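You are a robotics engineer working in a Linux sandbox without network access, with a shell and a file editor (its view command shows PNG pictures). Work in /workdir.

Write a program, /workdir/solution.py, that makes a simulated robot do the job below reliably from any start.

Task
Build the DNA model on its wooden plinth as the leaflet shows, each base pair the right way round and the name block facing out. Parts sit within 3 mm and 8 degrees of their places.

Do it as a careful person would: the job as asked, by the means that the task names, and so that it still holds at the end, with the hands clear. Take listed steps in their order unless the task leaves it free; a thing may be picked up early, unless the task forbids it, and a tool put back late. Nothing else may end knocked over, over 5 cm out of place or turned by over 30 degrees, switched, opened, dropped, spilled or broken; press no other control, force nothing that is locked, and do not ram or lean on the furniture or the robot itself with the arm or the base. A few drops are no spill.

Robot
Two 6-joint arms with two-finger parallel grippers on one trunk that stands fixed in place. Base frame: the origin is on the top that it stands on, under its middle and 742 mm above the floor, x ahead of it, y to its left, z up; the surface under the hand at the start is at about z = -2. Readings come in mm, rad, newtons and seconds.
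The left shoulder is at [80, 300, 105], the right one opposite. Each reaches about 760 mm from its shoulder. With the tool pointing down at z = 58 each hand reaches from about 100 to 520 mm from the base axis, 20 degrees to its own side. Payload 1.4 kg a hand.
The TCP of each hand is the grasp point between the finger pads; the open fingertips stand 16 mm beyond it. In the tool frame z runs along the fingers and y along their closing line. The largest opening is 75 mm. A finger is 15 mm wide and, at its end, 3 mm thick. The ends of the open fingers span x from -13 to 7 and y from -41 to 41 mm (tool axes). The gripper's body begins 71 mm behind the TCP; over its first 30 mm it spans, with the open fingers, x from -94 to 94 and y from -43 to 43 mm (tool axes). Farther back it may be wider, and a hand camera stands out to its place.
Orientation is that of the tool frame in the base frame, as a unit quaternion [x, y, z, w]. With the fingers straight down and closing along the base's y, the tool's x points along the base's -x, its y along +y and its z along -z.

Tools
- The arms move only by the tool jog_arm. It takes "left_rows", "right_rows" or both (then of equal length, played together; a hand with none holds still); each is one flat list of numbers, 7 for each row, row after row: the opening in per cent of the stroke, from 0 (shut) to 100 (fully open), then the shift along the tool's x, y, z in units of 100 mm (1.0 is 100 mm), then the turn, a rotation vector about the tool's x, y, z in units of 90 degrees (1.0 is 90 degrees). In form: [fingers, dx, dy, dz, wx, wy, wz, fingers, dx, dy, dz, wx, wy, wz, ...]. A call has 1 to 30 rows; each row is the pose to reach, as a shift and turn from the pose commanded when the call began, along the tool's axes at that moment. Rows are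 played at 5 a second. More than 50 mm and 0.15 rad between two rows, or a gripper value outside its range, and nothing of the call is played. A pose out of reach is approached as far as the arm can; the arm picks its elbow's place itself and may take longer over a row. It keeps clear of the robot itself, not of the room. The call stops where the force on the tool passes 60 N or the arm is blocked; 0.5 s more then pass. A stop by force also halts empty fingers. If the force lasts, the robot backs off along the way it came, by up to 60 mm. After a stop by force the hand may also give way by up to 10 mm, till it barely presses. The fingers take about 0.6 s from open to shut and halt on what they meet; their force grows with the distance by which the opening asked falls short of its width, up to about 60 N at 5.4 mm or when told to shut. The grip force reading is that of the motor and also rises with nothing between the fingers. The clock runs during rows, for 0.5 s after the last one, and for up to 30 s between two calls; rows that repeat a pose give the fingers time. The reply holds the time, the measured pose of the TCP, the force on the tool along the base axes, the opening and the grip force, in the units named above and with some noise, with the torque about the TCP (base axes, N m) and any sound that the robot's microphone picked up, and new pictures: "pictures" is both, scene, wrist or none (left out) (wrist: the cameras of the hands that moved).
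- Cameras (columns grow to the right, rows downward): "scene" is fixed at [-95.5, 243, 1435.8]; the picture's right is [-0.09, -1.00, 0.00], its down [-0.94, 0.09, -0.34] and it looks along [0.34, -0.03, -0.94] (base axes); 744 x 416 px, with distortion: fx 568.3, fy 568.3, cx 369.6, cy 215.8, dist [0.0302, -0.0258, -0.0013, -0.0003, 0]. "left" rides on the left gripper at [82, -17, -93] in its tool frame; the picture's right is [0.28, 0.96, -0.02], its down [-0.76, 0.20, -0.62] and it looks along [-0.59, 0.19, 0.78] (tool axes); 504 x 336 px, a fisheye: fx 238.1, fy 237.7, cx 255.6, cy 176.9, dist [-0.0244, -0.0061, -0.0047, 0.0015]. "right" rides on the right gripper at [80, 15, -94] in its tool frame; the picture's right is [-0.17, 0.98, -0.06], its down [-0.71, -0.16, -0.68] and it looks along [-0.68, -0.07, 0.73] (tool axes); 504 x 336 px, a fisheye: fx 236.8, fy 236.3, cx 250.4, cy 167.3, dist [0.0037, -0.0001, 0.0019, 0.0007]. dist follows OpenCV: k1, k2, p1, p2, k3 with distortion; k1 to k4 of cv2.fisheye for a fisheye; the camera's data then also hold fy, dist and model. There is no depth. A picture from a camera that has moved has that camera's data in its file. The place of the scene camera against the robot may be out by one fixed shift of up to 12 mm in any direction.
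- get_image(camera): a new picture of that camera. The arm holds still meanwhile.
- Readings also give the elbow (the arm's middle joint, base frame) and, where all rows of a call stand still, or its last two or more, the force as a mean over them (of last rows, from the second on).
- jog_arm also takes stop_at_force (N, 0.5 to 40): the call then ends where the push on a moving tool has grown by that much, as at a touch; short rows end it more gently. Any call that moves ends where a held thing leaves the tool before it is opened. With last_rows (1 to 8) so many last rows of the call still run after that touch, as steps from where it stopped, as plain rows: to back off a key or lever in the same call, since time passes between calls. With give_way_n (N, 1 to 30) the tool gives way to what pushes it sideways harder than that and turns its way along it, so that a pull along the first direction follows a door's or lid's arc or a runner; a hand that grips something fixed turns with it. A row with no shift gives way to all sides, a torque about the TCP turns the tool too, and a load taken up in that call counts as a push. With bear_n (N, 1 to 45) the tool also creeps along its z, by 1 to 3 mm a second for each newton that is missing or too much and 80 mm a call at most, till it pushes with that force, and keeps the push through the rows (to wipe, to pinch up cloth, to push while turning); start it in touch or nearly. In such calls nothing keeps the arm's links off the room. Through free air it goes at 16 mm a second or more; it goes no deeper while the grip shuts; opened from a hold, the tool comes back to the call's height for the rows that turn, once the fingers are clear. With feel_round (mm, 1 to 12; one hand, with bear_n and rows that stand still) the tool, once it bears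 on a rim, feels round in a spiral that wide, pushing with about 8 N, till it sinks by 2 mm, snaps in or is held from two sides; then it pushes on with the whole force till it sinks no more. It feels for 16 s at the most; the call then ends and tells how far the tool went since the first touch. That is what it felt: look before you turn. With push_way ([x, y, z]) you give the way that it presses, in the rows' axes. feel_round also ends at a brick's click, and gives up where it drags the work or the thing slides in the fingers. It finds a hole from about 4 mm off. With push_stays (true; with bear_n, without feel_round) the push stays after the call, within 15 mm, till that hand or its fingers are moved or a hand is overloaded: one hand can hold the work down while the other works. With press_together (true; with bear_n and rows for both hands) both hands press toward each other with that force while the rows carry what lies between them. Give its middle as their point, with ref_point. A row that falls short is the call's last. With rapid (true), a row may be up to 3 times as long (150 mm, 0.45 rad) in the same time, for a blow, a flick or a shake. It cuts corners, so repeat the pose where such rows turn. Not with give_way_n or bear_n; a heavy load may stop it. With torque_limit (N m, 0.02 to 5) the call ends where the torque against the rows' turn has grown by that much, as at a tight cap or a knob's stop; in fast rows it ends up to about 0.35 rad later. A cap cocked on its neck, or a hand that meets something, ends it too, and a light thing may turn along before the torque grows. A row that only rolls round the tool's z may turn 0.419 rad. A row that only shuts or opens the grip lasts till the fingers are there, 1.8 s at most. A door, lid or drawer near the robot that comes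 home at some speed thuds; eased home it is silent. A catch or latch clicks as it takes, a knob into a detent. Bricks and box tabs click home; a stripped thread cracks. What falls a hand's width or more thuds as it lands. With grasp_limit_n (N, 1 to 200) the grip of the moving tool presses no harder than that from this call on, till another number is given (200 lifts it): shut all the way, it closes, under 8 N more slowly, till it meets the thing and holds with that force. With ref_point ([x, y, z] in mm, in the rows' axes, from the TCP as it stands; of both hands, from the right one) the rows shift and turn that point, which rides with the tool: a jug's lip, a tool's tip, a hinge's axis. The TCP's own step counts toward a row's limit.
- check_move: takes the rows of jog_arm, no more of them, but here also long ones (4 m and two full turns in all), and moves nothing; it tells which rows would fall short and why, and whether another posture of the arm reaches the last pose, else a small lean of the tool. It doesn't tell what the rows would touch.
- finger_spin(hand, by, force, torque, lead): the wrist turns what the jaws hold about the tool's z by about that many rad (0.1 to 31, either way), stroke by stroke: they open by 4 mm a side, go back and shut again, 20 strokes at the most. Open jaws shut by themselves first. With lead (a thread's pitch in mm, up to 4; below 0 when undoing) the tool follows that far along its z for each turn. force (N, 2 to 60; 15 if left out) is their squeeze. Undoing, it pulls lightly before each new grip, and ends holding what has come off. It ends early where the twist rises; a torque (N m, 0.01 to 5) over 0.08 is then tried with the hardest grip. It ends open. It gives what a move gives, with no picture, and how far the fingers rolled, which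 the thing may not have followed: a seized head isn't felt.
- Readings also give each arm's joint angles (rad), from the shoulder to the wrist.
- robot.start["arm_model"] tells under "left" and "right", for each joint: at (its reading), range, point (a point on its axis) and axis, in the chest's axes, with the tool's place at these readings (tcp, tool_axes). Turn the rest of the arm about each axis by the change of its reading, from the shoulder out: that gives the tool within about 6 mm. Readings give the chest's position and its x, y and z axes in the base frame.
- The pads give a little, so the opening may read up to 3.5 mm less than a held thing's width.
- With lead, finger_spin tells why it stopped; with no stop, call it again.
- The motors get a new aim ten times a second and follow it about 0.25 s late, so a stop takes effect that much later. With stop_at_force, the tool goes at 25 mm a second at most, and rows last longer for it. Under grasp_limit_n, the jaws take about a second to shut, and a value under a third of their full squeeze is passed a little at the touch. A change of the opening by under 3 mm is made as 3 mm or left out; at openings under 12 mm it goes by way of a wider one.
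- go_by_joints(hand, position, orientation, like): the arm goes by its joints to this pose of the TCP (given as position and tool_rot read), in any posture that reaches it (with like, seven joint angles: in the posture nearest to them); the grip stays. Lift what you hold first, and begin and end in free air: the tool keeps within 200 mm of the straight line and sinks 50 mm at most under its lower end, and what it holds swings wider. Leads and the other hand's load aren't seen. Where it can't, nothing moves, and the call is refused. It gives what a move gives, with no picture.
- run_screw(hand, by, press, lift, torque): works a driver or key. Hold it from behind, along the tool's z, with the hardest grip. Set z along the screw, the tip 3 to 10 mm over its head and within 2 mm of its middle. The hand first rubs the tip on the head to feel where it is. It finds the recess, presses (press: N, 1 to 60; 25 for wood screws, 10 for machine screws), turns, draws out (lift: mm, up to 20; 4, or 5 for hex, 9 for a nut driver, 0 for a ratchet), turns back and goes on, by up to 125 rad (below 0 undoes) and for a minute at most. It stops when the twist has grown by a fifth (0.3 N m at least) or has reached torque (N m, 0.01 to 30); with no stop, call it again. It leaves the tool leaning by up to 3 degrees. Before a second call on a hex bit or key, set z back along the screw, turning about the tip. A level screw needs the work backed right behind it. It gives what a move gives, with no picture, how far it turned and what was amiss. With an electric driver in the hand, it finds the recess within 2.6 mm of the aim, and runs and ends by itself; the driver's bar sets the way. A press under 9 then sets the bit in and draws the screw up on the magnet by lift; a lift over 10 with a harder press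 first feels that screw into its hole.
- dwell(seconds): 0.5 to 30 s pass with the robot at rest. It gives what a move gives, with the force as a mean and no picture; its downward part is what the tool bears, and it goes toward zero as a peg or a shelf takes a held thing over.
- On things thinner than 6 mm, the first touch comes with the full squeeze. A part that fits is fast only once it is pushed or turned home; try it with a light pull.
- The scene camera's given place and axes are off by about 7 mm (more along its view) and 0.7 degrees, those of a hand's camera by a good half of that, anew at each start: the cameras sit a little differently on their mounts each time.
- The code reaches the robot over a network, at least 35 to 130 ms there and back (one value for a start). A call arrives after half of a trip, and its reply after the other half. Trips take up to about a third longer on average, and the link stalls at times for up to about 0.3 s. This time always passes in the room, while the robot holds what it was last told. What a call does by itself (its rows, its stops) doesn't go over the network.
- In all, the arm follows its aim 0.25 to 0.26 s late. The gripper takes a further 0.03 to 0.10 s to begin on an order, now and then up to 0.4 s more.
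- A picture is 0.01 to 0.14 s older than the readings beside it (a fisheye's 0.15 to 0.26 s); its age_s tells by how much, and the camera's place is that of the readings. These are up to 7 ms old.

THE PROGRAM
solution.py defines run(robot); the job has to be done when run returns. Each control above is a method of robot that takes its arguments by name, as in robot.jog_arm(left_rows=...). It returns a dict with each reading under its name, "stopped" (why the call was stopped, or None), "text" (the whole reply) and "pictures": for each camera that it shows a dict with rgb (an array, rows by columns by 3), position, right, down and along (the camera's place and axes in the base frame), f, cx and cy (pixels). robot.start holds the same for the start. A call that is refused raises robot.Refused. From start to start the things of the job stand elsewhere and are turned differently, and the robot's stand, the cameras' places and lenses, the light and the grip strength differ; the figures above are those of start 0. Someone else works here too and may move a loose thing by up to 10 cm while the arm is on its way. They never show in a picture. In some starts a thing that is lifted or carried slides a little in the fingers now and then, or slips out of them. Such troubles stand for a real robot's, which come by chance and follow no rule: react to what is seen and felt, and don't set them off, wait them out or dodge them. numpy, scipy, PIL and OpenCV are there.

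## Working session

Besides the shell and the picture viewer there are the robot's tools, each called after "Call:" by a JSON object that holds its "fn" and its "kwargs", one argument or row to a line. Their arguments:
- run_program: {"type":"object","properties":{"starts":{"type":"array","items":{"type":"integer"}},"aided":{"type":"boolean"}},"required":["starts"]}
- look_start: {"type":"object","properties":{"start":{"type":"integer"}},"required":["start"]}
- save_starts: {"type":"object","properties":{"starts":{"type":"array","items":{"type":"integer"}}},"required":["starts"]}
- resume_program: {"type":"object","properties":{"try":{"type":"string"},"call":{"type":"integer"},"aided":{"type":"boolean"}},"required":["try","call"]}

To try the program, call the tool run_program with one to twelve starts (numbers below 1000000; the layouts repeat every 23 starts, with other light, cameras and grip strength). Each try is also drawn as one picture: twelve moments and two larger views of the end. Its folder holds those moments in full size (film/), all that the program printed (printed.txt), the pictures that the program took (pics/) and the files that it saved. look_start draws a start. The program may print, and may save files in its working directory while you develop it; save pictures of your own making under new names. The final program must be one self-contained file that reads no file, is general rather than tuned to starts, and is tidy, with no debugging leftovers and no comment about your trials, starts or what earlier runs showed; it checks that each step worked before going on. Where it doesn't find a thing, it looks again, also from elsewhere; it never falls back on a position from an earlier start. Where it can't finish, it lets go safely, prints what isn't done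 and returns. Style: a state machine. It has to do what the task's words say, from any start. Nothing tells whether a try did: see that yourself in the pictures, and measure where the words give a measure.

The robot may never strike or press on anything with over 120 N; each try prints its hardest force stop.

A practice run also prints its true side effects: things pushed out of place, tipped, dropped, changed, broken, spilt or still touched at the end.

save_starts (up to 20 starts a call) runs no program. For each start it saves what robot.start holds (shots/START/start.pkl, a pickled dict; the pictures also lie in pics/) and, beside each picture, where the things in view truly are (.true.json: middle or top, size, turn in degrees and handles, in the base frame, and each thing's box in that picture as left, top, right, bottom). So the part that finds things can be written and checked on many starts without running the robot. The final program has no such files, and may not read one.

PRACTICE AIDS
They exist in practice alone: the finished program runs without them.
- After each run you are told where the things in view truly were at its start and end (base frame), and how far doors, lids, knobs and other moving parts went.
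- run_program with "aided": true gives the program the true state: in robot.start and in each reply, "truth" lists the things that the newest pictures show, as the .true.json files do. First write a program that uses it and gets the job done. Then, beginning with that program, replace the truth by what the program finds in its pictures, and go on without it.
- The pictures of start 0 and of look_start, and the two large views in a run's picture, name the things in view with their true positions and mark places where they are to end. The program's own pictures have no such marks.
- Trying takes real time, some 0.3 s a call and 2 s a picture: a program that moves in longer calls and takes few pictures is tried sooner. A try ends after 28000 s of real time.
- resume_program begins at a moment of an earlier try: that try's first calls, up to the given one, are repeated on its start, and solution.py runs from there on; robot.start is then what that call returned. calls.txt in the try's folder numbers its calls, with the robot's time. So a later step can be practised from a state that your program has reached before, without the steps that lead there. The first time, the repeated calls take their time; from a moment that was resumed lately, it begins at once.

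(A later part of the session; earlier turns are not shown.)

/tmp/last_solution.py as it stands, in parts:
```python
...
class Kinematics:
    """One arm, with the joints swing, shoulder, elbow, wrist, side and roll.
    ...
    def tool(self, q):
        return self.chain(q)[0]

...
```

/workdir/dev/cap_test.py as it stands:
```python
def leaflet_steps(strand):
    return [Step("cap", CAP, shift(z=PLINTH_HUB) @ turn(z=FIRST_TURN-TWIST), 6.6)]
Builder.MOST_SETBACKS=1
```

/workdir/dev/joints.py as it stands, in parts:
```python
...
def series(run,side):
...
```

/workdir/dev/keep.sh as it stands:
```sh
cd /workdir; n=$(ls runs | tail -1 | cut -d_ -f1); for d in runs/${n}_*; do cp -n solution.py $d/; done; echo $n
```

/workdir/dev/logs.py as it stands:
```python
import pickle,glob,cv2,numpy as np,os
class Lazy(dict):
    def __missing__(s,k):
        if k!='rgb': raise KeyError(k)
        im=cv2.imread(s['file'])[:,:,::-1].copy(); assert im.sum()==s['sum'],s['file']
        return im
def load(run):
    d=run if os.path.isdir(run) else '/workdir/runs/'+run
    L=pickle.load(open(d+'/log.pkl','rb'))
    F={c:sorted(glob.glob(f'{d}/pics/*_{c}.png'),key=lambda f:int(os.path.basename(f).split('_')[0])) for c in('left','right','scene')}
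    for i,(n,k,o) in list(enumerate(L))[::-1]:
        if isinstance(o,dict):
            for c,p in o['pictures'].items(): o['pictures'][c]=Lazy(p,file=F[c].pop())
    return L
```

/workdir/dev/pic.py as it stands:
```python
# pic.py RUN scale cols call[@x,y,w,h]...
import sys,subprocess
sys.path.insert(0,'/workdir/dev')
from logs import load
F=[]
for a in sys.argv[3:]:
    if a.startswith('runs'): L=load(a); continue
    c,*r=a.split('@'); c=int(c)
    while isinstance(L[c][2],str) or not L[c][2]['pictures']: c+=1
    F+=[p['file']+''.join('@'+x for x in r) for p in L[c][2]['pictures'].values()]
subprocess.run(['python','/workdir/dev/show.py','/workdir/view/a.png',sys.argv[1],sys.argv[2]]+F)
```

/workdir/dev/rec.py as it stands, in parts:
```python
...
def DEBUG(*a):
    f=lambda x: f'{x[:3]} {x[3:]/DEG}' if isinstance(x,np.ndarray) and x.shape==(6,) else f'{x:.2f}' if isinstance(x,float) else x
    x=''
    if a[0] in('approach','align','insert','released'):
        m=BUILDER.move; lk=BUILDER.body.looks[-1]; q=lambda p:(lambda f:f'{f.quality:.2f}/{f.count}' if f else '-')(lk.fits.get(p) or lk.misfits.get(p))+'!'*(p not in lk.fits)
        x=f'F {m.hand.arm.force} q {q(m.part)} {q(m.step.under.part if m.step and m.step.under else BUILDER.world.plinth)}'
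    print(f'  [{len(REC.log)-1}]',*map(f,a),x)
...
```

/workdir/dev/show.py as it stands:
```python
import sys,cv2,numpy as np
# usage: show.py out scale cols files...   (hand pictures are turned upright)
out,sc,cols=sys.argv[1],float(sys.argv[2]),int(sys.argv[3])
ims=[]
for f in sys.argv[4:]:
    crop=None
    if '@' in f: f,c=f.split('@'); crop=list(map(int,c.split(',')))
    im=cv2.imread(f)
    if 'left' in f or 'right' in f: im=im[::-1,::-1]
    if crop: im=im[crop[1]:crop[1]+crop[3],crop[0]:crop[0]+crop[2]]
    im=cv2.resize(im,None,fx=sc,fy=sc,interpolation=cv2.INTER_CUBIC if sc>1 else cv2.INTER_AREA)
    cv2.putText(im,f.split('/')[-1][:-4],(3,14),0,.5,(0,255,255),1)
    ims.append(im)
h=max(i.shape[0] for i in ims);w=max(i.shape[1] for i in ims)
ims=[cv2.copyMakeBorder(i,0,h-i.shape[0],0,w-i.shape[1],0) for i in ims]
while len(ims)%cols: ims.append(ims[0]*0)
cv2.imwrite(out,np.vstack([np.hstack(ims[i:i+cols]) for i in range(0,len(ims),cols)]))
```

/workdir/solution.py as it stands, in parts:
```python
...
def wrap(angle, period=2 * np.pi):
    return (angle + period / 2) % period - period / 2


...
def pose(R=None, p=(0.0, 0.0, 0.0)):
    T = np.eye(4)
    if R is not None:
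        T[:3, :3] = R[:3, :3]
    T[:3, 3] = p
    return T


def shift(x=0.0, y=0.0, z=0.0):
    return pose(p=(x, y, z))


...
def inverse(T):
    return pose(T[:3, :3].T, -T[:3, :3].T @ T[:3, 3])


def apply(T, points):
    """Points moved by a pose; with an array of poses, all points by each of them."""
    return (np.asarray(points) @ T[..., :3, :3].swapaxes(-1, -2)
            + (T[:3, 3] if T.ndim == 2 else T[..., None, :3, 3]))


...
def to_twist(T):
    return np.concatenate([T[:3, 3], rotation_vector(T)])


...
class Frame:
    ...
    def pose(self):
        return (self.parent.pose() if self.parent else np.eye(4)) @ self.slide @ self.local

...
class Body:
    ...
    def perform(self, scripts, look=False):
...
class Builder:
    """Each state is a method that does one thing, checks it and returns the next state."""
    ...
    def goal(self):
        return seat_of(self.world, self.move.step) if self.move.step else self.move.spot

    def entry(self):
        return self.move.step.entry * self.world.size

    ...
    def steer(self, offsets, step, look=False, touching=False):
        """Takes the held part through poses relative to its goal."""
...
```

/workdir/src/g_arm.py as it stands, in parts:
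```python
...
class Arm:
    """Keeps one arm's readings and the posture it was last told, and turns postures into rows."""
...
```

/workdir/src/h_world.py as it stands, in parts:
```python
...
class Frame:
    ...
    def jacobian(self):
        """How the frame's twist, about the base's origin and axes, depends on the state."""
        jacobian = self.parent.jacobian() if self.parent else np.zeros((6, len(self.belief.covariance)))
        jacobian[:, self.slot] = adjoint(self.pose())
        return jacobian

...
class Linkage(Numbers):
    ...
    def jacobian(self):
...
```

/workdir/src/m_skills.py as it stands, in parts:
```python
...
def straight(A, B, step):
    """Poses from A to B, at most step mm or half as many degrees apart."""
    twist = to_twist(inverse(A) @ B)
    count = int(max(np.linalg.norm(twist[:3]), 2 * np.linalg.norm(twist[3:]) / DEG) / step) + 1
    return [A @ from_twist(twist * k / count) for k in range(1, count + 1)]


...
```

View /workdir/view/a.png

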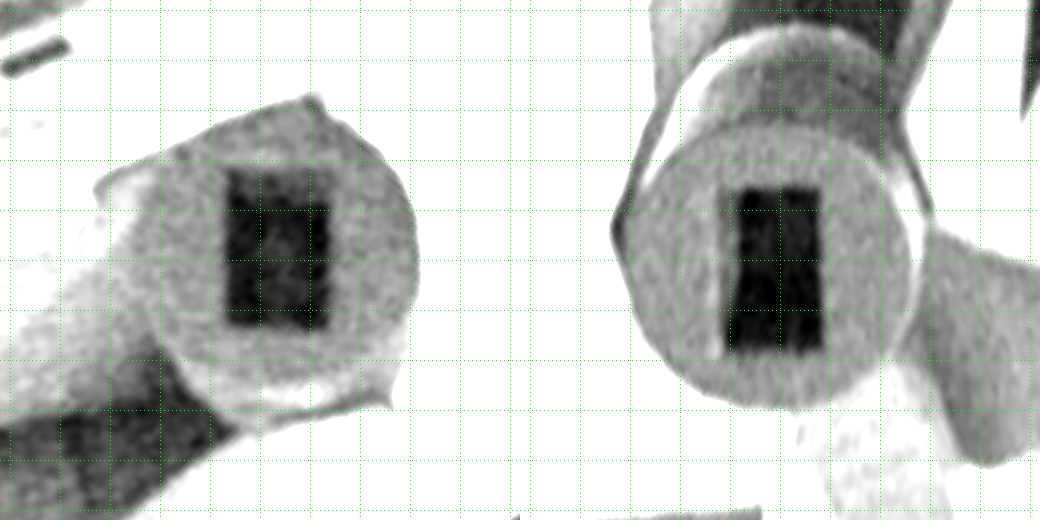

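```bash
cd /workdir && cat src/f_kinematics.py | sed -n 1,84p; cat dev/joints.py | head -40
```

```text
# ---------------------------------------------------------------------------
# The arms' kinematics
# ---------------------------------------------------------------------------


def about(axis, angles):
    """Rotation matrices about the x, y or z axis (0, 1 or 2), one for each angle."""
    R = np.zeros(np.shape(angles) + (3, 3))
    a, b = (axis + 1) % 3, (axis + 2) % 3
    R[..., axis, axis] = 1.0
    R[..., a, a] = R[..., b, b] = np.cos(angles)
    R[..., b, a], R[..., a, b] = np.sin(angles), -np.sin(angles)
    return R


def poses(R, p):
    T = np.zeros(np.broadcast_shapes(R.shape[:-2], np.shape(p)[:-1]) + (4, 4))
    T[..., :3, :3], T[..., :3, 3], T[..., 3, 3] = R, p, 1.0
    return T


class Kinematics:
    """One arm, with the joints swing, shoulder, elbow, wrist, side and roll.

    All methods take a single posture or pose as well as an array of them.
    """

    AXES = (2, 1, 1, 1, 0, 2)

    def __init__(self, start, side):
        model, moving = start["arm_model"][side], [0, 1, 3, 4, 5, 6]
        chest = np.round(start["chest position"])
        point, axis = np.array(model["point"])[moving] + chest, np.array(model["axis"])[moving]
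        u, _, vt = np.linalg.svd(np.transpose(model["tool_axes"]))
        tool = pose(u @ vt, model["tcp"] + chest)
        centre = point[5] + axis[5] * ((point[4] - point[5]) @ axis[5])
        lengths = np.linalg.norm(np.diff([*point[1:4], centre], axis=0), axis=1)
        self.base = np.r_[point[0, :2], point[1, 2]]
        self.links = np.array([(np.linalg.norm(point[1] - self.base), 0, 0), *np.outer(lengths, UP),
                               (0, 0, 0), -apply(inverse(tool), centre)])
        posture = self.solve(tool)[0]
        sense = np.sign((self.chain(posture)[2] * axis).sum(1))
        travel = np.array(model["range"])[moving] - np.array(model["at"])[moving, None]
        self.low, self.high = np.sort(posture[:, None] + sense[:, None] * travel).T

    def chain(self, q):
        """The tool's pose, a point on each joint's axis, and the axes."""
        R, p, points, axes = np.eye(3), self.base + np.zeros(q.shape[:-1] + (3,)), [], []
        for joint, axis in enumerate(self.AXES):
            R = R @ about(axis, q[..., joint])
            points.append(p)
            axes.append(R[..., axis])
            p = p + R @ self.links[joint]
        return poses(R, p), np.stack(points, -2), np.stack(axes, -2)

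    def tool(self, q):
        return self.chain(q)[0]

    def jacobian(self, q, point):
        """How a point that rides with the tool shifts and turns with each joint."""
        _, points, axes = self.chain(q)
        return np.vstack([np.cross(axes, point - points).T, axes.T])

    def solve(self, T):
        """The posture for a pose of the tool, and by how many mm the arm is too short for it."""
        centre = T[..., :3, 3] - T[..., :3, :3] @ self.links[5] - self.base
        swing = np.arctan2(centre[..., 1], centre[..., 0])
        M = about(2, -swing) @ T[..., :3, :3]
        pitch = np.arctan2(M[..., 0, 2], M[..., 2, 2]) % (2 * np.pi)
        side, roll = -np.arcsin(M[..., 1, 2].clip(-1, 1)), np.arctan2(M[..., 1, 0], M[..., 1, 1])
        upper, fore, wrist = self.links[1:4, 2]
        out = np.hypot(centre[..., 0], centre[..., 1]) - self.links[0, 0] - wrist * np.sin(pitch)
        up = centre[..., 2] - wrist * np.cos(pitch)
        span = np.hypot(out, up)
        elbow = np.arccos(((span ** 2 - upper ** 2 - fore ** 2) / (2 * upper * fore)).clip(-1, 1))
        shoulder = np.arctan2(out, up) - np.arctan2(fore * np.sin(elbow), upper + fore * np.cos(elbow))
        q = np.stack([swing, shoulder, elbow, pitch - shoulder - elbow, side, roll], -1)
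        return q, np.maximum(span - upper - fore, 0.0)

    def slack(self, q):
        """The angle that is left to the nearest joint limit."""
        return np.minimum(q - self.low, self.high - q).min(-1)


exec(open('/workdir/dev/lib.py').read())
def series(run,side):
    L=pickle.load(open('/workdir/runs/'+run+'/log.pkl','rb'))
    class R: start=L[0][2]
    a=Arm(R,side); out=[]
    for i,(n,k,o) in enumerate(L):
        if isinstance(o,str) or o.get('stopped'): break
        if n=='go_by_joints' and k['hand']==side:
            T=pose(Rotation.from_quat(k['orientation']).as_matrix(),k['position']); a.note(o)
        elif side+'_rows' in k:
            rows=np.reshape(k[side+'_rows'],(-1,7)); Ts=np.array([T]+[T@from_twist(np.r_[r[1:4]*100,r[4:]*90*DEG]) for r in rows]); T=Ts[-1]
            r0=a.read; f0=a.force; a.note(o); out.append(dict(i=i,aims=a.kin.solve(Ts)[0],r0=r0,r1=a.read,f0=f0,f1=a.force,gap=a.gap,op=rows[-1,0]))
    return out
if __name__=='__main__':
  im=np.full((4*260,6*260,3),255,np.uint8)
  for row,(run,side) in enumerate((('012_start3','right'),('012_start4','right'),('012_start6','left'),('012_start10','right'))):
    S=series(run,side)
    for j in range(6):
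        c=np.array([j*260+20,row*260+220]); cv2.line(im,c,c+(200,-200),(200,200,200)); cv2.line(im,c,c+(220,0),(0,0,0))
        for t in range(0,25,5): cv2.line(im,c+(t*10,0),c+(t*10,5),(0,0,0))
        lag=0
        for s in S:
            d=np.diff(s['aims'][:,j]); tot=d.sum(); h=lag/Arm.STICKING[j]
            for x in d: lag=np.clip(lag+x,-Arm.STICKING[j],Arm.STICKING[j])
            if abs(tot)<.022 and abs(d).sum()<abs(tot)+.001 and abs(tot)>1e-4 and abs(s['f1'][2])<2 and abs(s['f0'][2])<2:
                y=(s['r1']-s['r0'])[j]*np.sign(tot)
                cv2.circle(im,c+(int(abs(tot)*1e4),-int(y*1e4)),2,(255,0,0) if h*tot>0 else (0,0,255),-1)
  cv2.imwrite('/workdir/view/a.png',im)
```

```bash
cd /workdir && cat > /tmp/k.py <<'E'
__name__='x'
exec(open('/workdir/dev/joints.py').read())
X=[];Y=[]
for run in ('011_start6','011_start10','012_start3','012_start4','012_start6','012_start10','013_start6','013_start15'):
    L=pickle.load(open('/workdir/runs/'+run+'/log.pkl','rb'))
    for side in ('left','right'):
        kin=Kinematics(L[0][2],side)
        for s in series(run,side):
            o=L[s['i']][2]
            w=np.r_[s['f1'],1000*np.array(o[side+'_torque'])]
            J=kin.jacobian(s['r1'],kin.tool(s['r1'])[:3,3])
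            X.append(s['r1']-s['aims'][-1]); Y.append(J.T@w/1000)
X=np.array(X);Y=np.array(Y); print(X.shape)
im=np.full((600,900,3),255,np.uint8)
for j in range(6):
    c=np.array([j%3*300+150,j//3*300+150]); sy=140/np.abs(Y[:,j]).max()
    cv2.line(im,c-(140,0),c+(140,0),(0,0,0)); cv2.line(im,c-(0,140),c+(0,140),(0,0,0))
    for t in range(-3,4): cv2.line(im,c+(t*40,0),c+(t*40,5),(0,0,0))
    for x,y in zip(X[:,j],Y[:,j]): cv2.circle(im,c+(int(np.clip(x*4000,-145,145)),-int(y*sy)),1,(255,0,0),-1)
    cv2.putText(im,f'{140/sy:.2f}',c+(5,-130),0,.5,(0,0,0))
    b=np.abs(X[:,j])>1.6*Arm.STICKING[j]
    print(j,b.sum(),(X[b,j]@Y[b,j])/(X[b,j]@X[b,j]),(X[:,j]@Y[:,j])/(X[:,j]@X[:,j]))
cv2.imwrite('/workdir/view/a.png',im)
E
python /tmp/k.py
```

```text
(2823, 6)
0 1204 11.916524740079904 12.470531948179483
1 952 33.674567672148825 32.450812475901195
2 1164 31.18615160091178 31.60869906751741
3 926 0.5422111973907945 -0.20379127286616436
4 862 4.415048785634585 3.862386095647691
5 1080 3.4604590319232664 3.2344425307326623
```

View /workdir/view/a.png

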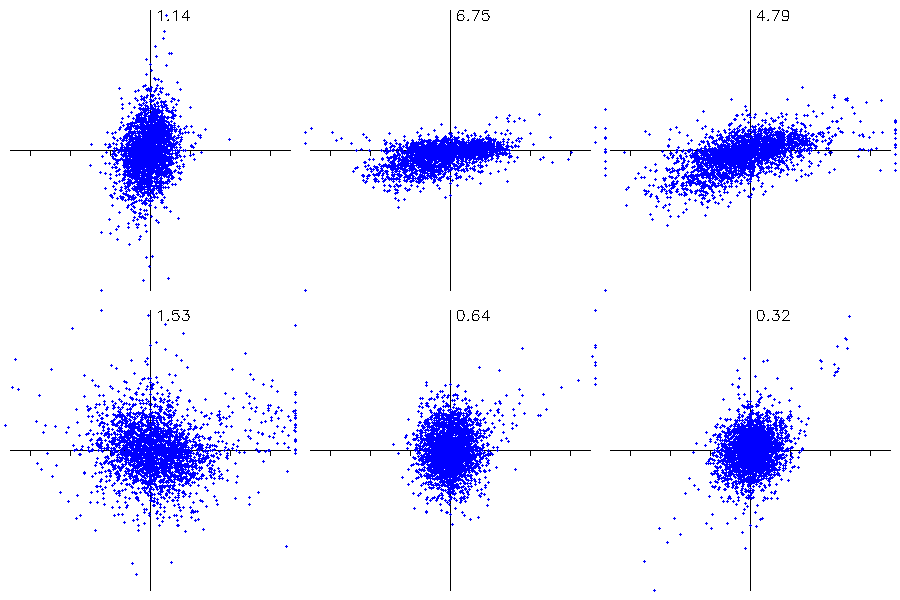

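```bash
cd /workdir
cat >> dev/cap_test.py <<'E'
def _ins(self):
    move=self.move; hand=move.hand; arm=hand.arm; W=self.world
    local=move.part.local.copy()
    self.steer([shift(z=self.entry() + 1), shift(z=self.entry() - 3)], 1.5)
    base=arm.aim.copy(); r0=arm.read.copy(); K=np.array([80,80,80,10,10,10])*1e3
    J=arm.kin.jacobian(arm.read,apply(arm.tool,local[:3,3]))
    f0=0
    for f in (5,10,15,20,25,30,37,45,0):
        self.body.perform({hand:[(base-x*J[2]/K,0.0) for x in list(np.linspace(f0,f,4 if f else 8)[1:])+[f,f]]},look=True); f0=f
        off=to_twist(inverse(self.goal())@hand.jaws.pose()@local); off[5]=wrap(off[5],np.pi)
        w=np.r_[arm.force,1000*np.array(REC.last[arm.side+'_torque'])]
        DEBUG('press',f,off,'F',arm.force,'dq',list(((arm.read-arm.aim)*1e3).round().astype(int).tolist()),'tau',(arm.kin.jacobian(arm.read,arm.tool[:3,3]).T@w/1000).round(2).tolist(),'moved',J@(arm.read-r0))
    move.part.local=local
    return self.release
Builder.insert=_ins
Builder.MOST_SETBACKS=0
E
cat src/*.py dev/rec.py dev/cap_test.py > solution.py; python -c "import ast;ast.parse(open('solution.py').read())"
```

```text
(no output)
```

Call:
{"fn": "run_program", "kwargs": {
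  "starts": [15,16,18,19],
  "aided": true
}}

```text
start 15: the program ran to its end; ended at 111 s after 38 calls; force stops 0; side effects: none; picture: runs/014_start15/film.png
truly, at the start (base frame, mm): model plinth middle [244.0, 171.0, 16.0], turned -86.0 degrees; name block middle [386.0, -198.0, 0.0], turned 15.0 degrees; backbone rung middle [96.0, 444.0, 3.0], turned 3.0 degrees; green and red base pair middle [233.0, 23.0, -6.0], turned -169.0 degrees; backbone rung middle [279.0, 381.0, 3.0], turned -23.0 degrees; green and red base pair middle [248.0, -158.0, -6.0], turned 27.0 degrees; backbone rung middle [402.0, 666.0, 3.0], turned -122.0 degrees; yellow and blue base pair middle [366.0, -124.0, -6.0], turned -175.0 degrees; backbone rung middle [183.0, 588.0, 3.0], turned 119.0 degrees; yellow and blue base pair middle [381.0, 34.0, -6.0], turned -16.0 degrees; backbone rung middle [389.0, 145.0, 3.0], turned -61.0 degrees; yellow and blue base pair middle [332.0, 3.0, -6.0], turned 175.0 degrees; backbone rung middle [411.0, 337.0, 3.0], turned -114.0 degrees; green and red base pair middle [148.0, -46.0, -6.0], turned -3.0 degrees; backbone rung middle [516.0, 434.0, 3.0], turned 17.0 degrees; green and red base pair middle [376.0, -37.0, -6.0], turned 10.0 degrees
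truly, at the end (base frame, mm): model plinth middle [244.0, 171.0, 16.0], turned -86.0 degrees; name block middle [386.0, -198.0, 0.0], turned 15.0 degrees; backbone rung middle [96.0, 444.0, 3.0], turned 3.0 degrees; green and red base pair middle [233.0, 23.0, -6.0], turned -169.0 degrees; backbone rung middle [279.0, 381.0, 3.0], turned -23.0 degrees; green and red base pair middle [292.0, -247.0, -6.0], turned 30.0 degrees; backbone rung middle [402.0, 666.0, 3.0], turned -122.0 degrees; yellow and blue base pair middle [366.0, -124.0, -6.0], turned -175.0 degrees; backbone rung middle [183.0, 588.0, 3.0], turned 119.0 degrees; yellow and blue base pair middle [381.0, 34.0, -6.0], turned -16.0 degrees; backbone rung middle [389.0, 145.0, 3.0], turned -61.0 degrees; yellow and blue base pair middle [332.0, 3.0, -6.0], turned 175.0 degrees; backbone rung middle [411.0, 337.0, 3.0], turned -114.0 degrees; green and red base pair middle [148.0, -46.0, -6.0], turned -3.0 degrees; backbone rung middle [516.0, 434.0, 3.0], turned 17.0 degrees; green and red base pair middle [376.0, -37.0, -6.0], turned 10.0 degrees
2 moves 0 setbacks; The model is built.

start 16: the program ran to its end; ended at 115 s after 38 calls; force stops 0; side effects: none; picture: runs/014_start16/film.png
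truly, at the start (base frame, mm): model plinth middle [276.0, 209.0, 26.0], turned -99.0 degrees; name block middle [427.0, -181.0, 9.0], turned 111.0 degrees; backbone rung middle [319.0, 330.0, 12.0], turned -4.0 degrees; green and red base pair middle [170.0, -103.0, 3.0], turned 126.0 degrees; backbone rung middle [324.0, 440.0, 12.0], turned -22.0 degrees; green and red base pair middle [392.0, -28.0, 3.0], turned 167.0 degrees; backbone rung middle [304.0, 560.0, 12.0], turned -77.0 degrees; yellow and blue base pair middle [259.0, 101.0, 3.0], turned -10.0 degrees; backbone rung middle [280.0, 691.0, 12.0], turned 139.0 degrees; yellow and blue base pair middle [309.0, -58.0, 3.0], turned 175.0 degrees; backbone rung middle [502.0, 329.0, 12.0], turned -45.0 degrees; yellow and blue base pair middle [277.0, 36.0, 3.0], turned 176.0 degrees; backbone rung middle [497.0, 424.0, 12.0], turned -15.0 degrees; green and red base pair middle [428.0, 69.0, 3.0], turned 180.0 degrees; backbone rung middle [549.0, 570.0, 12.0], turned 61.0 degrees; green and red base pair middle [392.0, 25.0, 3.0], turned -2.0 degrees
truly, at the end (base frame, mm): model plinth middle [276.0, 209.0, 26.0], turned -99.0 degrees; name block middle [427.0, -181.0, 9.0], turned 111.0 degrees; backbone rung middle [319.0, 330.0, 12.0], turned -4.0 degrees; green and red base pair middle [170.0, -103.0, 3.0], turned 126.0 degrees; backbone rung middle [324.0, 440.0, 12.0], turned -22.0 degrees; green and red base pair middle [392.0, -28.0, 3.0], turned 167.0 degrees; backbone rung middle [304.0, 560.0, 12.0], turned -77.0 degrees; yellow and blue base pair middle [259.0, 101.0, 3.0], turned -10.0 degrees; backbone rung middle [280.0, 691.0, 12.0], turned 139.0 degrees; yellow and blue base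 pair middle [309.0, -58.0, 3.0], turned 175.0 degrees; backbone rung middle [502.0, 329.0, 12.0], turned -45.0 degrees; yellow and blue base pair middle [277.0, 36.0, 3.0], turned 176.0 degrees; backbone rung middle [497.0, 424.0, 12.0], turned -15.0 degrees; green and red base pair middle [428.0, 69.0, 3.0], turned 180.0 degrees; backbone rung middle [549.0, 570.0, 12.0], turned 61.0 degrees; green and red base pair middle [392.0, 25.0, 3.0], turned -2.0 degrees
2 moves 0 setbacks; The model is built.

start 18: the program ran to its end; ended at 116 s after 37 calls; force stops 0; side effects: none; picture: runs/014_start18/film.png
truly, at the start (base frame, mm): model plinth middle [328.0, -108.0, 20.0], turned -88.0 degrees; name block middle [464.0, -427.0, 3.0], turned 27.0 degrees; backbone rung middle [184.0, 10.0, 6.0], turned -70.0 degrees; green and red base pair middle [176.0, -277.0, -2.0], turned 9.0 degrees; backbone rung middle [474.0, -60.0, 6.0], turned 155.0 degrees; green and red base pair middle [172.0, -216.0, -2.0], turned 2.0 degrees; backbone rung middle [321.0, 13.0, 6.0], turned 172.0 degrees; yellow and blue base pair middle [501.0, -353.0, -2.0], turned -172.0 degrees; backbone rung middle [333.0, 365.0, 6.0], turned -84.0 degrees; yellow and blue base pair middle [439.0, -217.0, -2.0], turned -126.0 degrees; backbone rung middle [462.0, 43.0, 6.0], turned -3.0 degrees; yellow and blue base pair middle [237.0, -399.0, -2.0], turned -180.0 degrees; backbone rung middle [368.0, 162.0, 6.0], turned 31.0 degrees; green and red base pair middle [295.0, -235.0, -2.0], turned 174.0 degrees; backbone rung middle [187.0, 204.0, 6.0], turned 178.0 degrees; green and red base pair middle [402.0, -390.0, -2.0], turned 3.0 degrees
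truly, at the end (base frame, mm): model plinth middle [328.0, -108.0, 20.0], turned -88.0 degrees; name block middle [464.0, -427.0, 3.0], turned 27.0 degrees; backbone rung middle [184.0, 10.0, 6.0], turned -70.0 degrees; green and red base pair middle [176.0, -277.0, -2.0], turned 9.0 degrees; backbone rung middle [474.0, -60.0, 6.0], turned 155.0 degrees; green and red base pair middle [172.0, -216.0, -2.0], turned 2.0 degrees; backbone rung middle [321.0, 13.0, 6.0], turned 172.0 degrees; yellow and blue base pair middle [501.0, -353.0, -2.0], turned -172.0 degrees; yellow and blue base pair middle [439.0, -217.0, -2.0], turned -126.0 degrees; backbone rung middle [462.0, 43.0, 6.0], turned -3.0 degrees; yellow and blue base pair middle [237.0, -399.0, -2.0], turned -180.0 degrees; backbone rung middle [368.0, 162.0, 6.0], turned 31.0 degrees; green and red base pair middle [295.0, -235.0, -2.0], turned 174.0 degrees; backbone rung middle [187.0, 204.0, 6.0], turned 178.0 degrees; green and red base pair middle [402.0, -390.0, -2.0], turned 3.0 degrees; backbone rung middle [434.0, 318.0, 6.0], turned -148.0 degrees
2 moves 0 setbacks; The model is built.

start 19: the program ran to its end; ended at 112 s after 39 calls; force stops 0; side effects: none; picture: runs/014_start19/film.png
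truly, at the start (base frame, mm): model plinth middle [275.0, 252.0, 22.0], turned -85.0 degrees; name block middle [254.0, -143.0, 4.0], turned 19.0 degrees; backbone rung middle [232.0, 366.0, 8.0], turned 3.0 degrees; green and red base pair middle [238.0, 81.0, -1.0], turned 14.0 degrees; backbone rung middle [213.0, 461.0, 8.0], turned 17.0 degrees; green and red base pair middle [244.0, 12.0, -1.0], turned -178.0 degrees; backbone rung middle [43.0, 487.0, 8.0], turned 12.0 degrees; yellow and blue base pair middle [268.0, 138.0, -1.0], turned -7.0 degrees; backbone rung middle [213.0, 603.0, 8.0], turned 179.0 degrees; yellow and blue base pair middle [288.0, -83.0, -1.0], turned -179.0 degrees; backbone rung middle [414.0, 340.0, 8.0], turned 12.0 degrees; yellow and blue base pair middle [141.0, -26.0, -1.0], turned -148.0 degrees; backbone rung middle [403.0, 455.0, 8.0], turned 14.0 degrees; green and red base pair middle [377.0, -28.0, -1.0], turned -17.0 degrees; backbone rung middle [387.0, 535.0, 8.0], turned -13.0 degrees; green and red base pair middle [399.0, 113.0, -1.0], turned 1.0 degrees
truly, at the end (base frame, mm): model plinth middle [275.0, 252.0, 22.0], turned -85.0 degrees; name block middle [254.0, -143.0, 4.0], turned 19.0 degrees; backbone rung middle [232.0, 366.0, 8.0], turned 3.0 degrees; green and red base pair middle [238.0, 81.0, -1.0], turned 14.0 degrees; backbone rung middle [213.0, 461.0, 8.0], turned 17.0 degrees; green and red base pair middle [244.0, 12.0, -1.0], turned -178.0 degrees; backbone rung middle [43.0, 487.0, 8.0], turned 12.0 degrees; yellow and blue base pair middle [268.0, 138.0, -1.0], turned -7.0 degrees; backbone rung middle [213.0, 603.0, 8.0], turned 179.0 degrees; yellow and blue base pair middle [288.0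, -83.0, -1.0], turned -179.0 degrees; backbone rung middle [414.0, 340.0, 8.0], turned 12.0 degrees; yellow and blue base pair middle [141.0, -26.0, -1.0], turned -148.0 degrees; backbone rung middle [403.0, 455.0, 8.0], turned 14.0 degrees; green and red base pair middle [377.0, -28.0, -1.0], turned -17.0 degrees; backbone rung middle [387.0, 535.0, 8.0], turned -13.0 degrees; green and red base pair middle [399.0, 113.0, -1.0], turned 1.0 degrees
2 moves 0 setbacks; The model is built.
```

```bash
cd /workdir && sh dev/keep.sh; for s in 15 16 18 19; do grep -v "guess\|approach\|cost" runs/014_start$s/trace.txt | cut -c1-250; done
```

```text
014
[7] t=17 MOVE right cap [ 407. -292.   -9.] -> [240. -40.] w 28.0 lean 0
  [13] LOSE A-T pair [ 248. -158.   -9.] 4 
  [13] slot 78.00 0.96 
  [15] ADD A-T pair [ 292. -247.   -9.] 0.02 
[18] t=59 MOVE left cap [240. -40.  -9.] -> cap w 28.0 lean 0
  [25] align [-0.38  0.05  9.11] [-0.09  0.01  0.06] F [-0.2  1.3 -0.2] q 0.98/42 0.98/764
  [27] press 5 [0.18 0.31 4.82] [-0.06 -0.17  0.23] F [0.5 0.3 7.5] dq [3, -17, -21, 33, 7, 2] tau [0.07, -1.52, -1.51, 0.32, 0.09, 0.08] moved [ 0.34  0.34 -0.1 ] [ 0.12 -0.11 -0.01] 
  [28] press 10 [0.17 0.25 4.67] [-0.04 -0.17  0.11] F [0.1 0.1 9.7] dq [4, -30, -32, 58, 18, 5] tau [0.03, -1.95, -1.85, 0.5, 0.19, 0.03] moved [ 0.44  0.74 -0.3 ] [ 0.12 -0.11 -0.01] 
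  [29] press 15 [0.18 0.1  0.17] [-0.09 -0.19  0.01] F [-0.8  0.5 12. ] dq [4, -36, -32, 68, 26, 6] tau [-0.03, -2.47, -2.06, 0.76, 0.16, 0.08] moved [ 0.57  0.96 -4.61] [ 0.23 -0.1  -0.01] 
  [30] press 20 [0.19 0.11 0.15] [-0.12 -0.15  0.01] F [-0.6  1.3 18.6] dq [1, -47, -45, 95, 35, 5] tau [0.17, -3.83, -3.27, 1.12, 0.2, 0.1] moved [ 0.47  0.5  -4.81] [ 0.35 -0.1  -0.12] 
  [31] press 25 [0.19 0.17 0.06] [ 0.11 -0.04  0.03] F [-0.7  0.3 24.4] dq [2, -63, -53, 116, 45, 7] tau [0.02, -4.97, -4.45, 1.36, 0.38, 0.02] moved [ 0.75  0.67 -5.02] [ 0.24 -0.33 -0.13] 
  [32] press 30 [0.18 0.17 0.06] [ 0.1  -0.06  0.03] F [-0.4  0.9 26.5] dq [2, -69, -64, 142, 55, 7] tau [0.13, -5.41, -4.8, 1.5, 0.46, 0.1] moved [ 0.37  0.92 -6.61] [ 0.46  0.02 -0.01] 
  [33] ADD plinth [244. 172. -11.] 0.58 
  [33] press 37 [0.17 0.17 0.  ] [0.17 0.02 0.02] F [-0.7  1.4 31.2] dq [0, -86, -73, 175, 70, 9] tau [0.21, -6.3, -5.49, 1.88, 0.49, 0.11] moved [-1.36  1.42 -8.43] [ 0.56  0.26 -0.12] 
  [34] ADD plinth [245. 172. -11.] 0.50 
  [34] press 45 [-0.15 -0.13 -2.41] [-0.06  0.1  -0.03] F [-1.2  2.2 36.4] dq [1, -100, -88, 209, 83, 11] tau [0.29, -7.37, -6.21, 2.3, 0.51, 0.17] moved [ -0.58   1.95 -10.84] [ 0.79  0.27 -0.12] 
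  [35] press 0 [-0.1  -0.02 -2.32] [ 0.1   0.16 -0.03] F [ 0.3  0.  -2.7] dq [1, -1, 15, -21, -3, 3] tau [0.06, 0.56, 0.45, -0.17, -0.09, -0.03] moved [-0.88  0.7  -6.83] [ 0.12 -0.1  -0.23] 
  [37] released [-0.36  0.19  0.18] [ 0.    0.14 -0.15] F [ 0.2  0.5 -1.1] q 1.00/59 0.68/657
The model is built.
[7] t=18 MOVE right cap [ 492. -237.   -3.] -> [180.  60.] w 31.1 lean 5
  [13] slot 10.00 0.96 
[18] t=63 MOVE left cap [180.  60.  -2.] -> cap w 31.1 lean 0
  [25] align [ 0.78 -0.7  10.89] [-0.33  0.07  0.14] F [-0.1 -0.4  0.7] q 0.80/41 0.88/660
  [27] press 5 [-0.32 -0.71  5.45] [-0.08 -0.21  0.14] F [ 0.7 -1.4  8. ] dq [0, -18, -22, 23, -10, -4] tau [-0.21, -1.67, -2.06, -0.02, -0.1, -0.01] moved [-0.29 -0.35 -0.4 ] [-0.16 -0.04 -0.  ] 
  [28] press 10 [-0.21 -0.71  5.42] [ 0.04 -0.14  0.13] F [-1.5 -0.5  9.9] dq [-1, -32, -34, 34, -19, -4] tau [-0.23, -1.99, -1.78, 0.6, -0.04, -0.08] moved [-0.81 -0.89 -0.89] [-0.25  0.02 -0.1 ] 
  [29] press 15 [ 0.34 -0.76  1.28] [-0.33 -0.61  0.08] F [ 0.  -0.1 13.6] dq [0, -34, -41, 39, -26, -1] tau [-0.02, -2.86, -2.92, 0.41, -0.31, 0.0] moved [-1.36 -0.88 -5.22] [-0.16  0.63 -0.17] 
  [30] press 20 [ 0.39 -0.73  0.65] [-0.25 -0.54  0.1 ] F [ 0.3 -0.3 17.6] dq [-2, -48, -49, 45, -38, -2] tau [-0.05, -3.84, -4.01, 0.31, -0.48, 0.03] moved [-1.6  -1.32 -6.32] [-0.22  0.53 -0.17] 
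  [31] press 25 [ 0.41 -0.73  0.56] [-0.15 -0.46  0.1 ] F [-0.5 -0.5 21.7] dq [-2, -63, -60, 55, -49, -3] tau [-0.14, -4.69, -4.72, 0.57, -0.5, -0.02] moved [-1.66 -1.34 -6.72] [-0.27  0.43 -0.11] 
  [32] press 30 [ 0.46 -0.72  0.51] [-0.22 -0.52  0.11] F [-0.9 -0.7 24.6] dq [-2, -70, -70, 68, -59, -3] tau [-0.22, -5.25, -5.19, 0.78, -0.49, -0.05] moved [-3.07 -0.92 -8.97] [-0.08  0.98 -0.11] 
  [33] LOSE A-T pair [248.  -3.  -2.] 18 
  [33] ADD A-T pair [247.   2.  -2.] 0.02 
  [33] LOSE A-T pair [392.  25.  -2.] 19 
  [33] ADD A-T pair [387.  33.  -2.] 0.06 
  [33] LOSE rung [502. 330.  -2.] 16 
  [33] press 37 [ 1.84 -1.17 -3.5 ] [-0.25 -1.32  0.33] F [-0.1 -0.6 29.7] dq [-2, -82, -86, 84, -75, -2] tau [-0.14, -6.34, -6.41, 0.82, -0.78, -0.01] moved [ -3.81  -0.49 -11.11] [ 0.16  1.38 -0.12] 
  [34] LOSE G-C pair [259. 101.  -2.] 18 
  [34] ADD G-C pair [257. 104.  -2.] 0.07 
  [34] press 45 [ 1.96 -0.91 -5.9 ] [-0.18 -1.36  0.37] F [ 0.3  0.  38.3] dq [-2, -100, -101, 93, -91, -2] tau [0.04, -8.3, -8.36, 0.94, -1.07, 0.01] moved [ -3.91  -1.09 -13.83] [ 0.06  1.43 -0.12] 
  [35] ADD rung [502. 330.  -2.] 0.01 
  [35] LOSE A-T pair [247.   2.  -2.] 2 
  [35] ADD A-T pair [248.  -3.  -2.] 0.04 
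  [35] LOSE A-T pair [387.  32.  -2.] 2 
  [35] ADD A-T pair [392.  26.  -2.] 0.03 
  [35] LOSE G-C pair [257. 104.  -2.] 1 
  [35] ADD G-C pair [259. 101.  -2.] 0.02 
  [35] press 0 [ 0.43 -0.64 -1.58] [-0.31 -0.57  0.14] F [-0.6  0.  -1.2] dq [0, 5, 9, -9, 2, -6] tau [-0.05, 0.21, 0.35, 0.03, -0.1, -0.03] moved [-1.23 -0.02 -6.83] [ 0.08  0.35 -0.  ] 
  [37] released [ 0.26 -0.36  0.23] [-0.03 -0.02  0.16] F [0.4 0.2 0.1] q 1.00/59 0.92/647
The model is built.
[7] t=18 MOVE right cap [ 277. -485.   -6.] -> [ 340. -500.] w 29.7 lean 0
  [13] slot -26.00 0.94 
[18] t=65 MOVE right cap [ 340. -501.   -6.] -> cap w 29.7 lean 0
  [24] align [0.7  0.54 9.56] [ 0.21 -0.21  0.17] F [ 0.4 -0.2 -0.3] q 0.82/45 0.97/658
  [26] press 5 [ 0.25 -0.25  5.43] [ 0.   -0.01  0.05] F [ 0.9 -0.8  5.5] dq [-2, -25, -21, 28, 13, -2] tau [-0.42, -1.72, -1.2, 0.18, 0.36, -0.02] moved [-0.56  0.01 -0.7 ] [ 0.03  0.16 -0.16] 
  [27] press 10 [ 0.33 -0.13  5.3 ] [ 0.03 -0.01  0.02] F [ 2.   0.3 11.7] dq [0, -45, -32, 45, 26, -2] tau [-0.34, -3.71, -2.93, 0.05, 0.54, -0.06] moved [-0.95  0.31 -1.2 ] [ 0.03  0.16 -0.16] 
  [28] press 15 [0.71 0.03 0.36] [ 0.09 -0.35 -0.05] F [ 1.6 -1.4 15.6] dq [-2, -56, -35, 51, 39, -2] tau [-0.69, -4.86, -3.32, 0.56, 0.59, -0.1] moved [-0.8  -0.32 -6.31] [-0.17  0.44 -0.26] 
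  [29] press 20 [0.7  0.01 0.35] [ 0.09 -0.35 -0.06] F [ 0.6 -1.  17.7] dq [0, -74, -50, 71, 53, -2] tau [-0.36, -5.62, -3.72, 0.65, 0.76, -0.08] moved [-1.43  0.47 -6.71] [-0.24  0.53 -0.16] 
  [30] press 25 [0.7  0.   0.34] [ 0.09 -0.34 -0.07] F [ 0.6  0.5 24.5] dq [-1, -91, -64, 90, 66, -1] tau [0.04, -7.87, -5.48, 0.63, 0.8, -0.05] moved [-1.36  0.15 -7.11] [-0.3   0.63 -0.26] 
  [31] press 30 [ 0.7  -0.02  0.35] [ 0.07 -0.35 -0.07] F [ 0.3 -0.5 28.1] dq [1, -113, -68, 105, 79, -2] tau [-0.2, -8.9, -5.93, 1.02, 0.92, -0.02] moved [-3.18 -0.46 -8.63] [-0.43  0.81 -0.17] 
  [32] LOSE rung [184.  12.  -7.] 13 
  [32] ADD rung [182.   8.  -8.] 0.26 
  [32] LOSE rung [463.  45.  -7.] 16 
  [32] ADD rung [453.  32.  -7.] 0.01 
  [32] LOSE rung [187. 206.  -7.] 12 
  [32] ADD rung [184. 198.  -7.] 0.03 
  [32] press 37 [ 3.22 -1.63 -4.17] [-0.44 -1.15 -0.04] F [ 0.4 -0.4 32.1] dq [1, -131, -85, 129, 95, -3] tau [-0.18, -10.12, -6.69, 1.24, 1.07, -0.03] moved [ -3.88  -0.57 -11.96] [-0.67  1.35 -0.17] 
  [33] press 45 [ 3.34 -1.48 -4.33] [-0.47 -1.19 -0.05] F [-0.7 -1.4 40.3] dq [0, -161, -107, 159, 116, -4] tau [-0.24, -12.61, -7.94, 1.94, 1.27, 0.01] moved [ -3.9   -0.88 -12.47] [-0.74  1.44 -0.17] 
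  [34] LOSE rung [182.   9.  -7.] 2 
  [34] ADD rung [184.  12.  -7.] 0.05 
  [34] LOSE rung [454.  34.  -7.] 2 
  [34] ADD rung [463.  45.  -7.] 0.02 
  [34] LOSE rung [184. 198.  -7.] 2 
  [34] ADD rung [187. 205.  -7.] 0.00 
  [34] press 0 [0.71 0.03 0.29] [ 0.08 -0.28 -0.09] F [0.7 0.  0.5] dq [-2, 0, 3, -2, 3, -1] tau [-0.16, -0.21, -0.29, -0.14, 0.1, -0.01] moved [-0.34 -0.87 -5.2 ] [-0.29  0.21 -0.26] 
  [36] released [0.5  0.08 0.39] [ 0.17 -0.03  0.03] F [ 0.6  0.4 -1. ] q 0.98/65 0.98/623
The model is built.
[7] t=18 MOVE right cap [497. -61.  -5.] -> [200. -60.] w 30.4 lean -20
  [13] slot -36.00 0.97 
[18] t=58 MOVE left cap [199. -59.  -5.] -> cap w 30.5 lean 0
  [25] align [ 0.32 -2.21  9.98] [-0.56  0.06 -0.12] F [ 0.3 -0.3  0.1] q 0.67/46 0.89/661
  [26] align [ 0.25 -0.77  9.39] [-0.32 -0.2   0.04] F [ 0.6 -0.2  0. ] q 0.70/46 0.88/634
  [28] press 5 [ 0.31 -0.51  5.51] [-0.09 -0.05  0.07] F [0.4 0.5 6.8] dq [4, -18, -20, 29, -11, 3] tau [0.12, -1.4, -1.52, 0.15, -0.21, 0.03] moved [-0.12 -0.44 -0.3 ] [-0.1   0.05 -0.  ] 
  [29] press 10 [ 0.3  -0.54  5.48] [0.03 0.04 0.07] F [-0.1 -1.4 12.3] dq [2, -32, -30, 44, -23, 1] tau [-0.3, -2.45, -2.67, 0.36, -0.07, -0.06] moved [-0.16 -0.52 -0.6 ] [-0.05 -0.1   0.  ] 
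  [30] press 15 [ 0.31 -0.55  5.41] [-0.12  0.21  0.06] F [-1.  -0.1 15.5] dq [3, -43, -44, 62, -35, -1] tau [-0.06, -3.08, -2.99, 0.74, -0.33, -0.05] moved [-0.09  0.03 -0.9 ] [ 0.1  -0.05  0.15] 
  [31] press 20 [ 0.32 -0.64  5.31] [-0.12  0.23  0.07] F [-0.2  0.2 18.9] dq [1, -56, -54, 78, -46, -1] tau [0.05, -3.7, -3.82, 0.78, -0.45, -0.03] moved [-0.38 -0.37 -1.4 ] [ 0.1  -0.05  0.  ] 
  [32] press 25 [ 0.42 -0.72  1.79] [-0.53 -0.04  0.07] F [-0.7  0.3 23.4] dq [1, -55, -63, 89, -55, -4] tau [0.05, -4.57, -4.52, 1.12, -0.5, -0.05] moved [-0.82 -0.44 -4.99] [0.24 0.52 0.15] 
  [33] press 30 [ 0.42 -0.74  1.78] [-0.51 -0.04  0.06] F [ 1.2  0.7 26.2] dq [0, -67, -69, 105, -64, -2] tau [0.24, -5.22, -5.62, 0.8, -0.68, 0.01] moved [-2.59 -0.05 -6.91] [ 0.29  0.88 -0.01] 
  [34] press 37 [ 0.42 -0.79  1.24] [-0.42  0.02  0.05] F [ 0.7  0.  30.3] dq [0, -79, -82, 126, -79, -2] tau [0.04, -6.01, -6.33, 1.04, -0.64, -0.02] moved [-3.32  0.28 -9.03] [ 0.43  1.19 -0.01] 
  [35] press 45 [ 0.43 -0.76  0.65] [-0.39  0.05  0.06] F [ 0.5 -0.2 38.3] dq [0, -96, -102, 153, -94, -3] tau [-0.03, -7.34, -7.63, 1.66, -0.69, -0.03] moved [-3.43 -0.06 -9.94] [ 0.38  1.34 -0.02] 
  [36] press 0 [ 0.45 -0.74  0.6 ] [-0.36  0.05  0.06] F [-0.5  2.  -2.7] dq [-1, 1, 5, -3, -7, -1] tau [0.4, 0.59, 0.91, 0.18, -0.19, 0.04] moved [-0.83 -0.1  -4.6 ] [ 0.35  0.21 -0.  ] 
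  [38] released [ 0.2  -0.29  0.23] [-0.04  0.09 -0.08] F [-0.9 -0.4 -1.3] q 0.98/65 0.92/639
The model is built.
```

```bash
cd /workdir
grep -n "lettering\|name block" runs/012_start4/trace.txt runs/012_start3/trace.txt runs/012_start6/trace.txt runs/012_start10/trace.txt | cut -c1-150; sed -n 8,30p runs/012_start4/trace.txt | cut -c1-150;  python dev/pic.py 1.2 2 runs/012_start4 8 10 40 100
```

```text
runs/012_start4/trace.txt:7:  [8] lettering 1.00 0.20060235 
runs/012_start4/trace.txt:9:[8] t=25 MOVE right name block [ 468. -459.   -7.] -> name block w 15.2 lean -5
runs/012_start3/trace.txt:7:  [8] lettering 1.00 0.012382686 
runs/012_start3/trace.txt:9:[8] t=25 MOVE right name block [ 616. -545.   -7.] -> name block w 15.4 lean -25
runs/012_start3/trace.txt:14:Setback: the jaws do not get around the name block
runs/012_start3/trace.txt:19:Setback: no hand can bring name block to its place
runs/012_start3/trace.txt:24:[16] t=46 MOVE right name block [ 613. -546.   -7.] -> name block w 15.4 lean -25
runs/012_start3/trace.txt:35:Setback: name block does not sit right
runs/012_start3/trace.txt:37:[32] t=82 MOVE right name block [ 305. -196.   16.] -> name block w 15.4 lean 0
runs/012_start6/trace.txt:7:  [8] lettering 1.00 -0.04560244 
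runs/012_start6/trace.txt:9:[8] t=25 MOVE left name block [ 432. -140.   -3.] -> name block w 16.2 lean -30
runs/012_start6/trace.txt:14:Setback: the jaws do not get around the name block
runs/012_start6/trace.txt:16:[16] t=45 MOVE right name block [ 432. -140.   -3.] -> [180.  20.] w 16.3 lean 5
runs/012_start6/trace.txt:20:[25] t=70 MOVE left name block [179.  21.  -3.] -> name block w 16.3 lean 0
runs/012_start10/trace.txt:7:  [8] lettering 1.00 0.3124208 
runs/012_start10/trace.txt:9:[8] t=26 MOVE right name block [ 536. -498.   -6.] -> name block w 16.0 lean -15
  [8] direct cost 3.94 ideal 0.78 
[8] t=25 MOVE right name block [ 468. -459.   -7.] -> name block w 15.2 lean -5
  [9] approach [ 1.89  1.63 36.55] 0.74 
  [10] approach [ 0.35 -0.68 -1.33] 0.89 
  [11] approach [-1.14  0.07 -2.6 ] 0.92 
  [12] approach [-0.47  1.09 -0.17] 0.90 
  [16] align [-0.44  0.82 10.69] [0.15 0.43 0.31] F [-0.3  0.   0.3] q 0.87/93 0.89/592
  [17] align [0.09 0.26 7.54] [ 0.01  0.16 -0.07] F [0.4 0.4 0. ] q 0.89/91 0.90/582
  [19] insert -3.00 [-0.7  -0.21  0.37] [-0.13  0.14 -0.1 ] F [-0.1  0.4  3.3] q 0.95/60 0.88/606
  [21] released [-0.38  0.31  0.46] [ 1.15  0.28 -0.73] F [ 1.5 -0.5 -0.6] q 0.91/76 0.86/569
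  [21] direct cost 1.14 ideal 0.09 
[21] t=53 MOVE right rung [247.  40.  -7.] -> rung 1 w 9.5 lean 0
  [22] approach [ 3.13 -1.81 33.58] 0.89 
  [23] approach [-0.5   1.19  2.68] 0.86 
  [24] approach [-1.26  0.43 -0.89] 0.86 
  [28] align [-1.68  0.45  9.83] [-0.22  0.14 -0.18] F [ 1.1  0.7 -0.8] q 0.85/192 0.93/416
  [29] align [ 0.75 -0.7  11.26] [-0.11 -0.31 -0.23] F [-0.4  0.4  0.1] q 0.88/190 0.95/472
  [31] insert -3.00 [-0.   -0.23  0.57] [-0.08 -0.2   0.03] F [1.1 1.2 4.9] q 0.86/188 0.93/410
  [33] released [ 0.14 -0.25  0.2 ] [-0.01  0.08  0.03] F [-1.4 -0.6 -1.1] q 0.94/216 0.97/387
  [33] direct cost 1.59 ideal 0.91 
[33] t=81 MOVE right A-T pair [ 459. -208.   -7.] -> base pair 1 w 20.5 lean -5
  [34] approach [-0.84  3.13 36.07] 0.95 
  [35] approach [-0.82 -0.79  1.22] 0.89 
```

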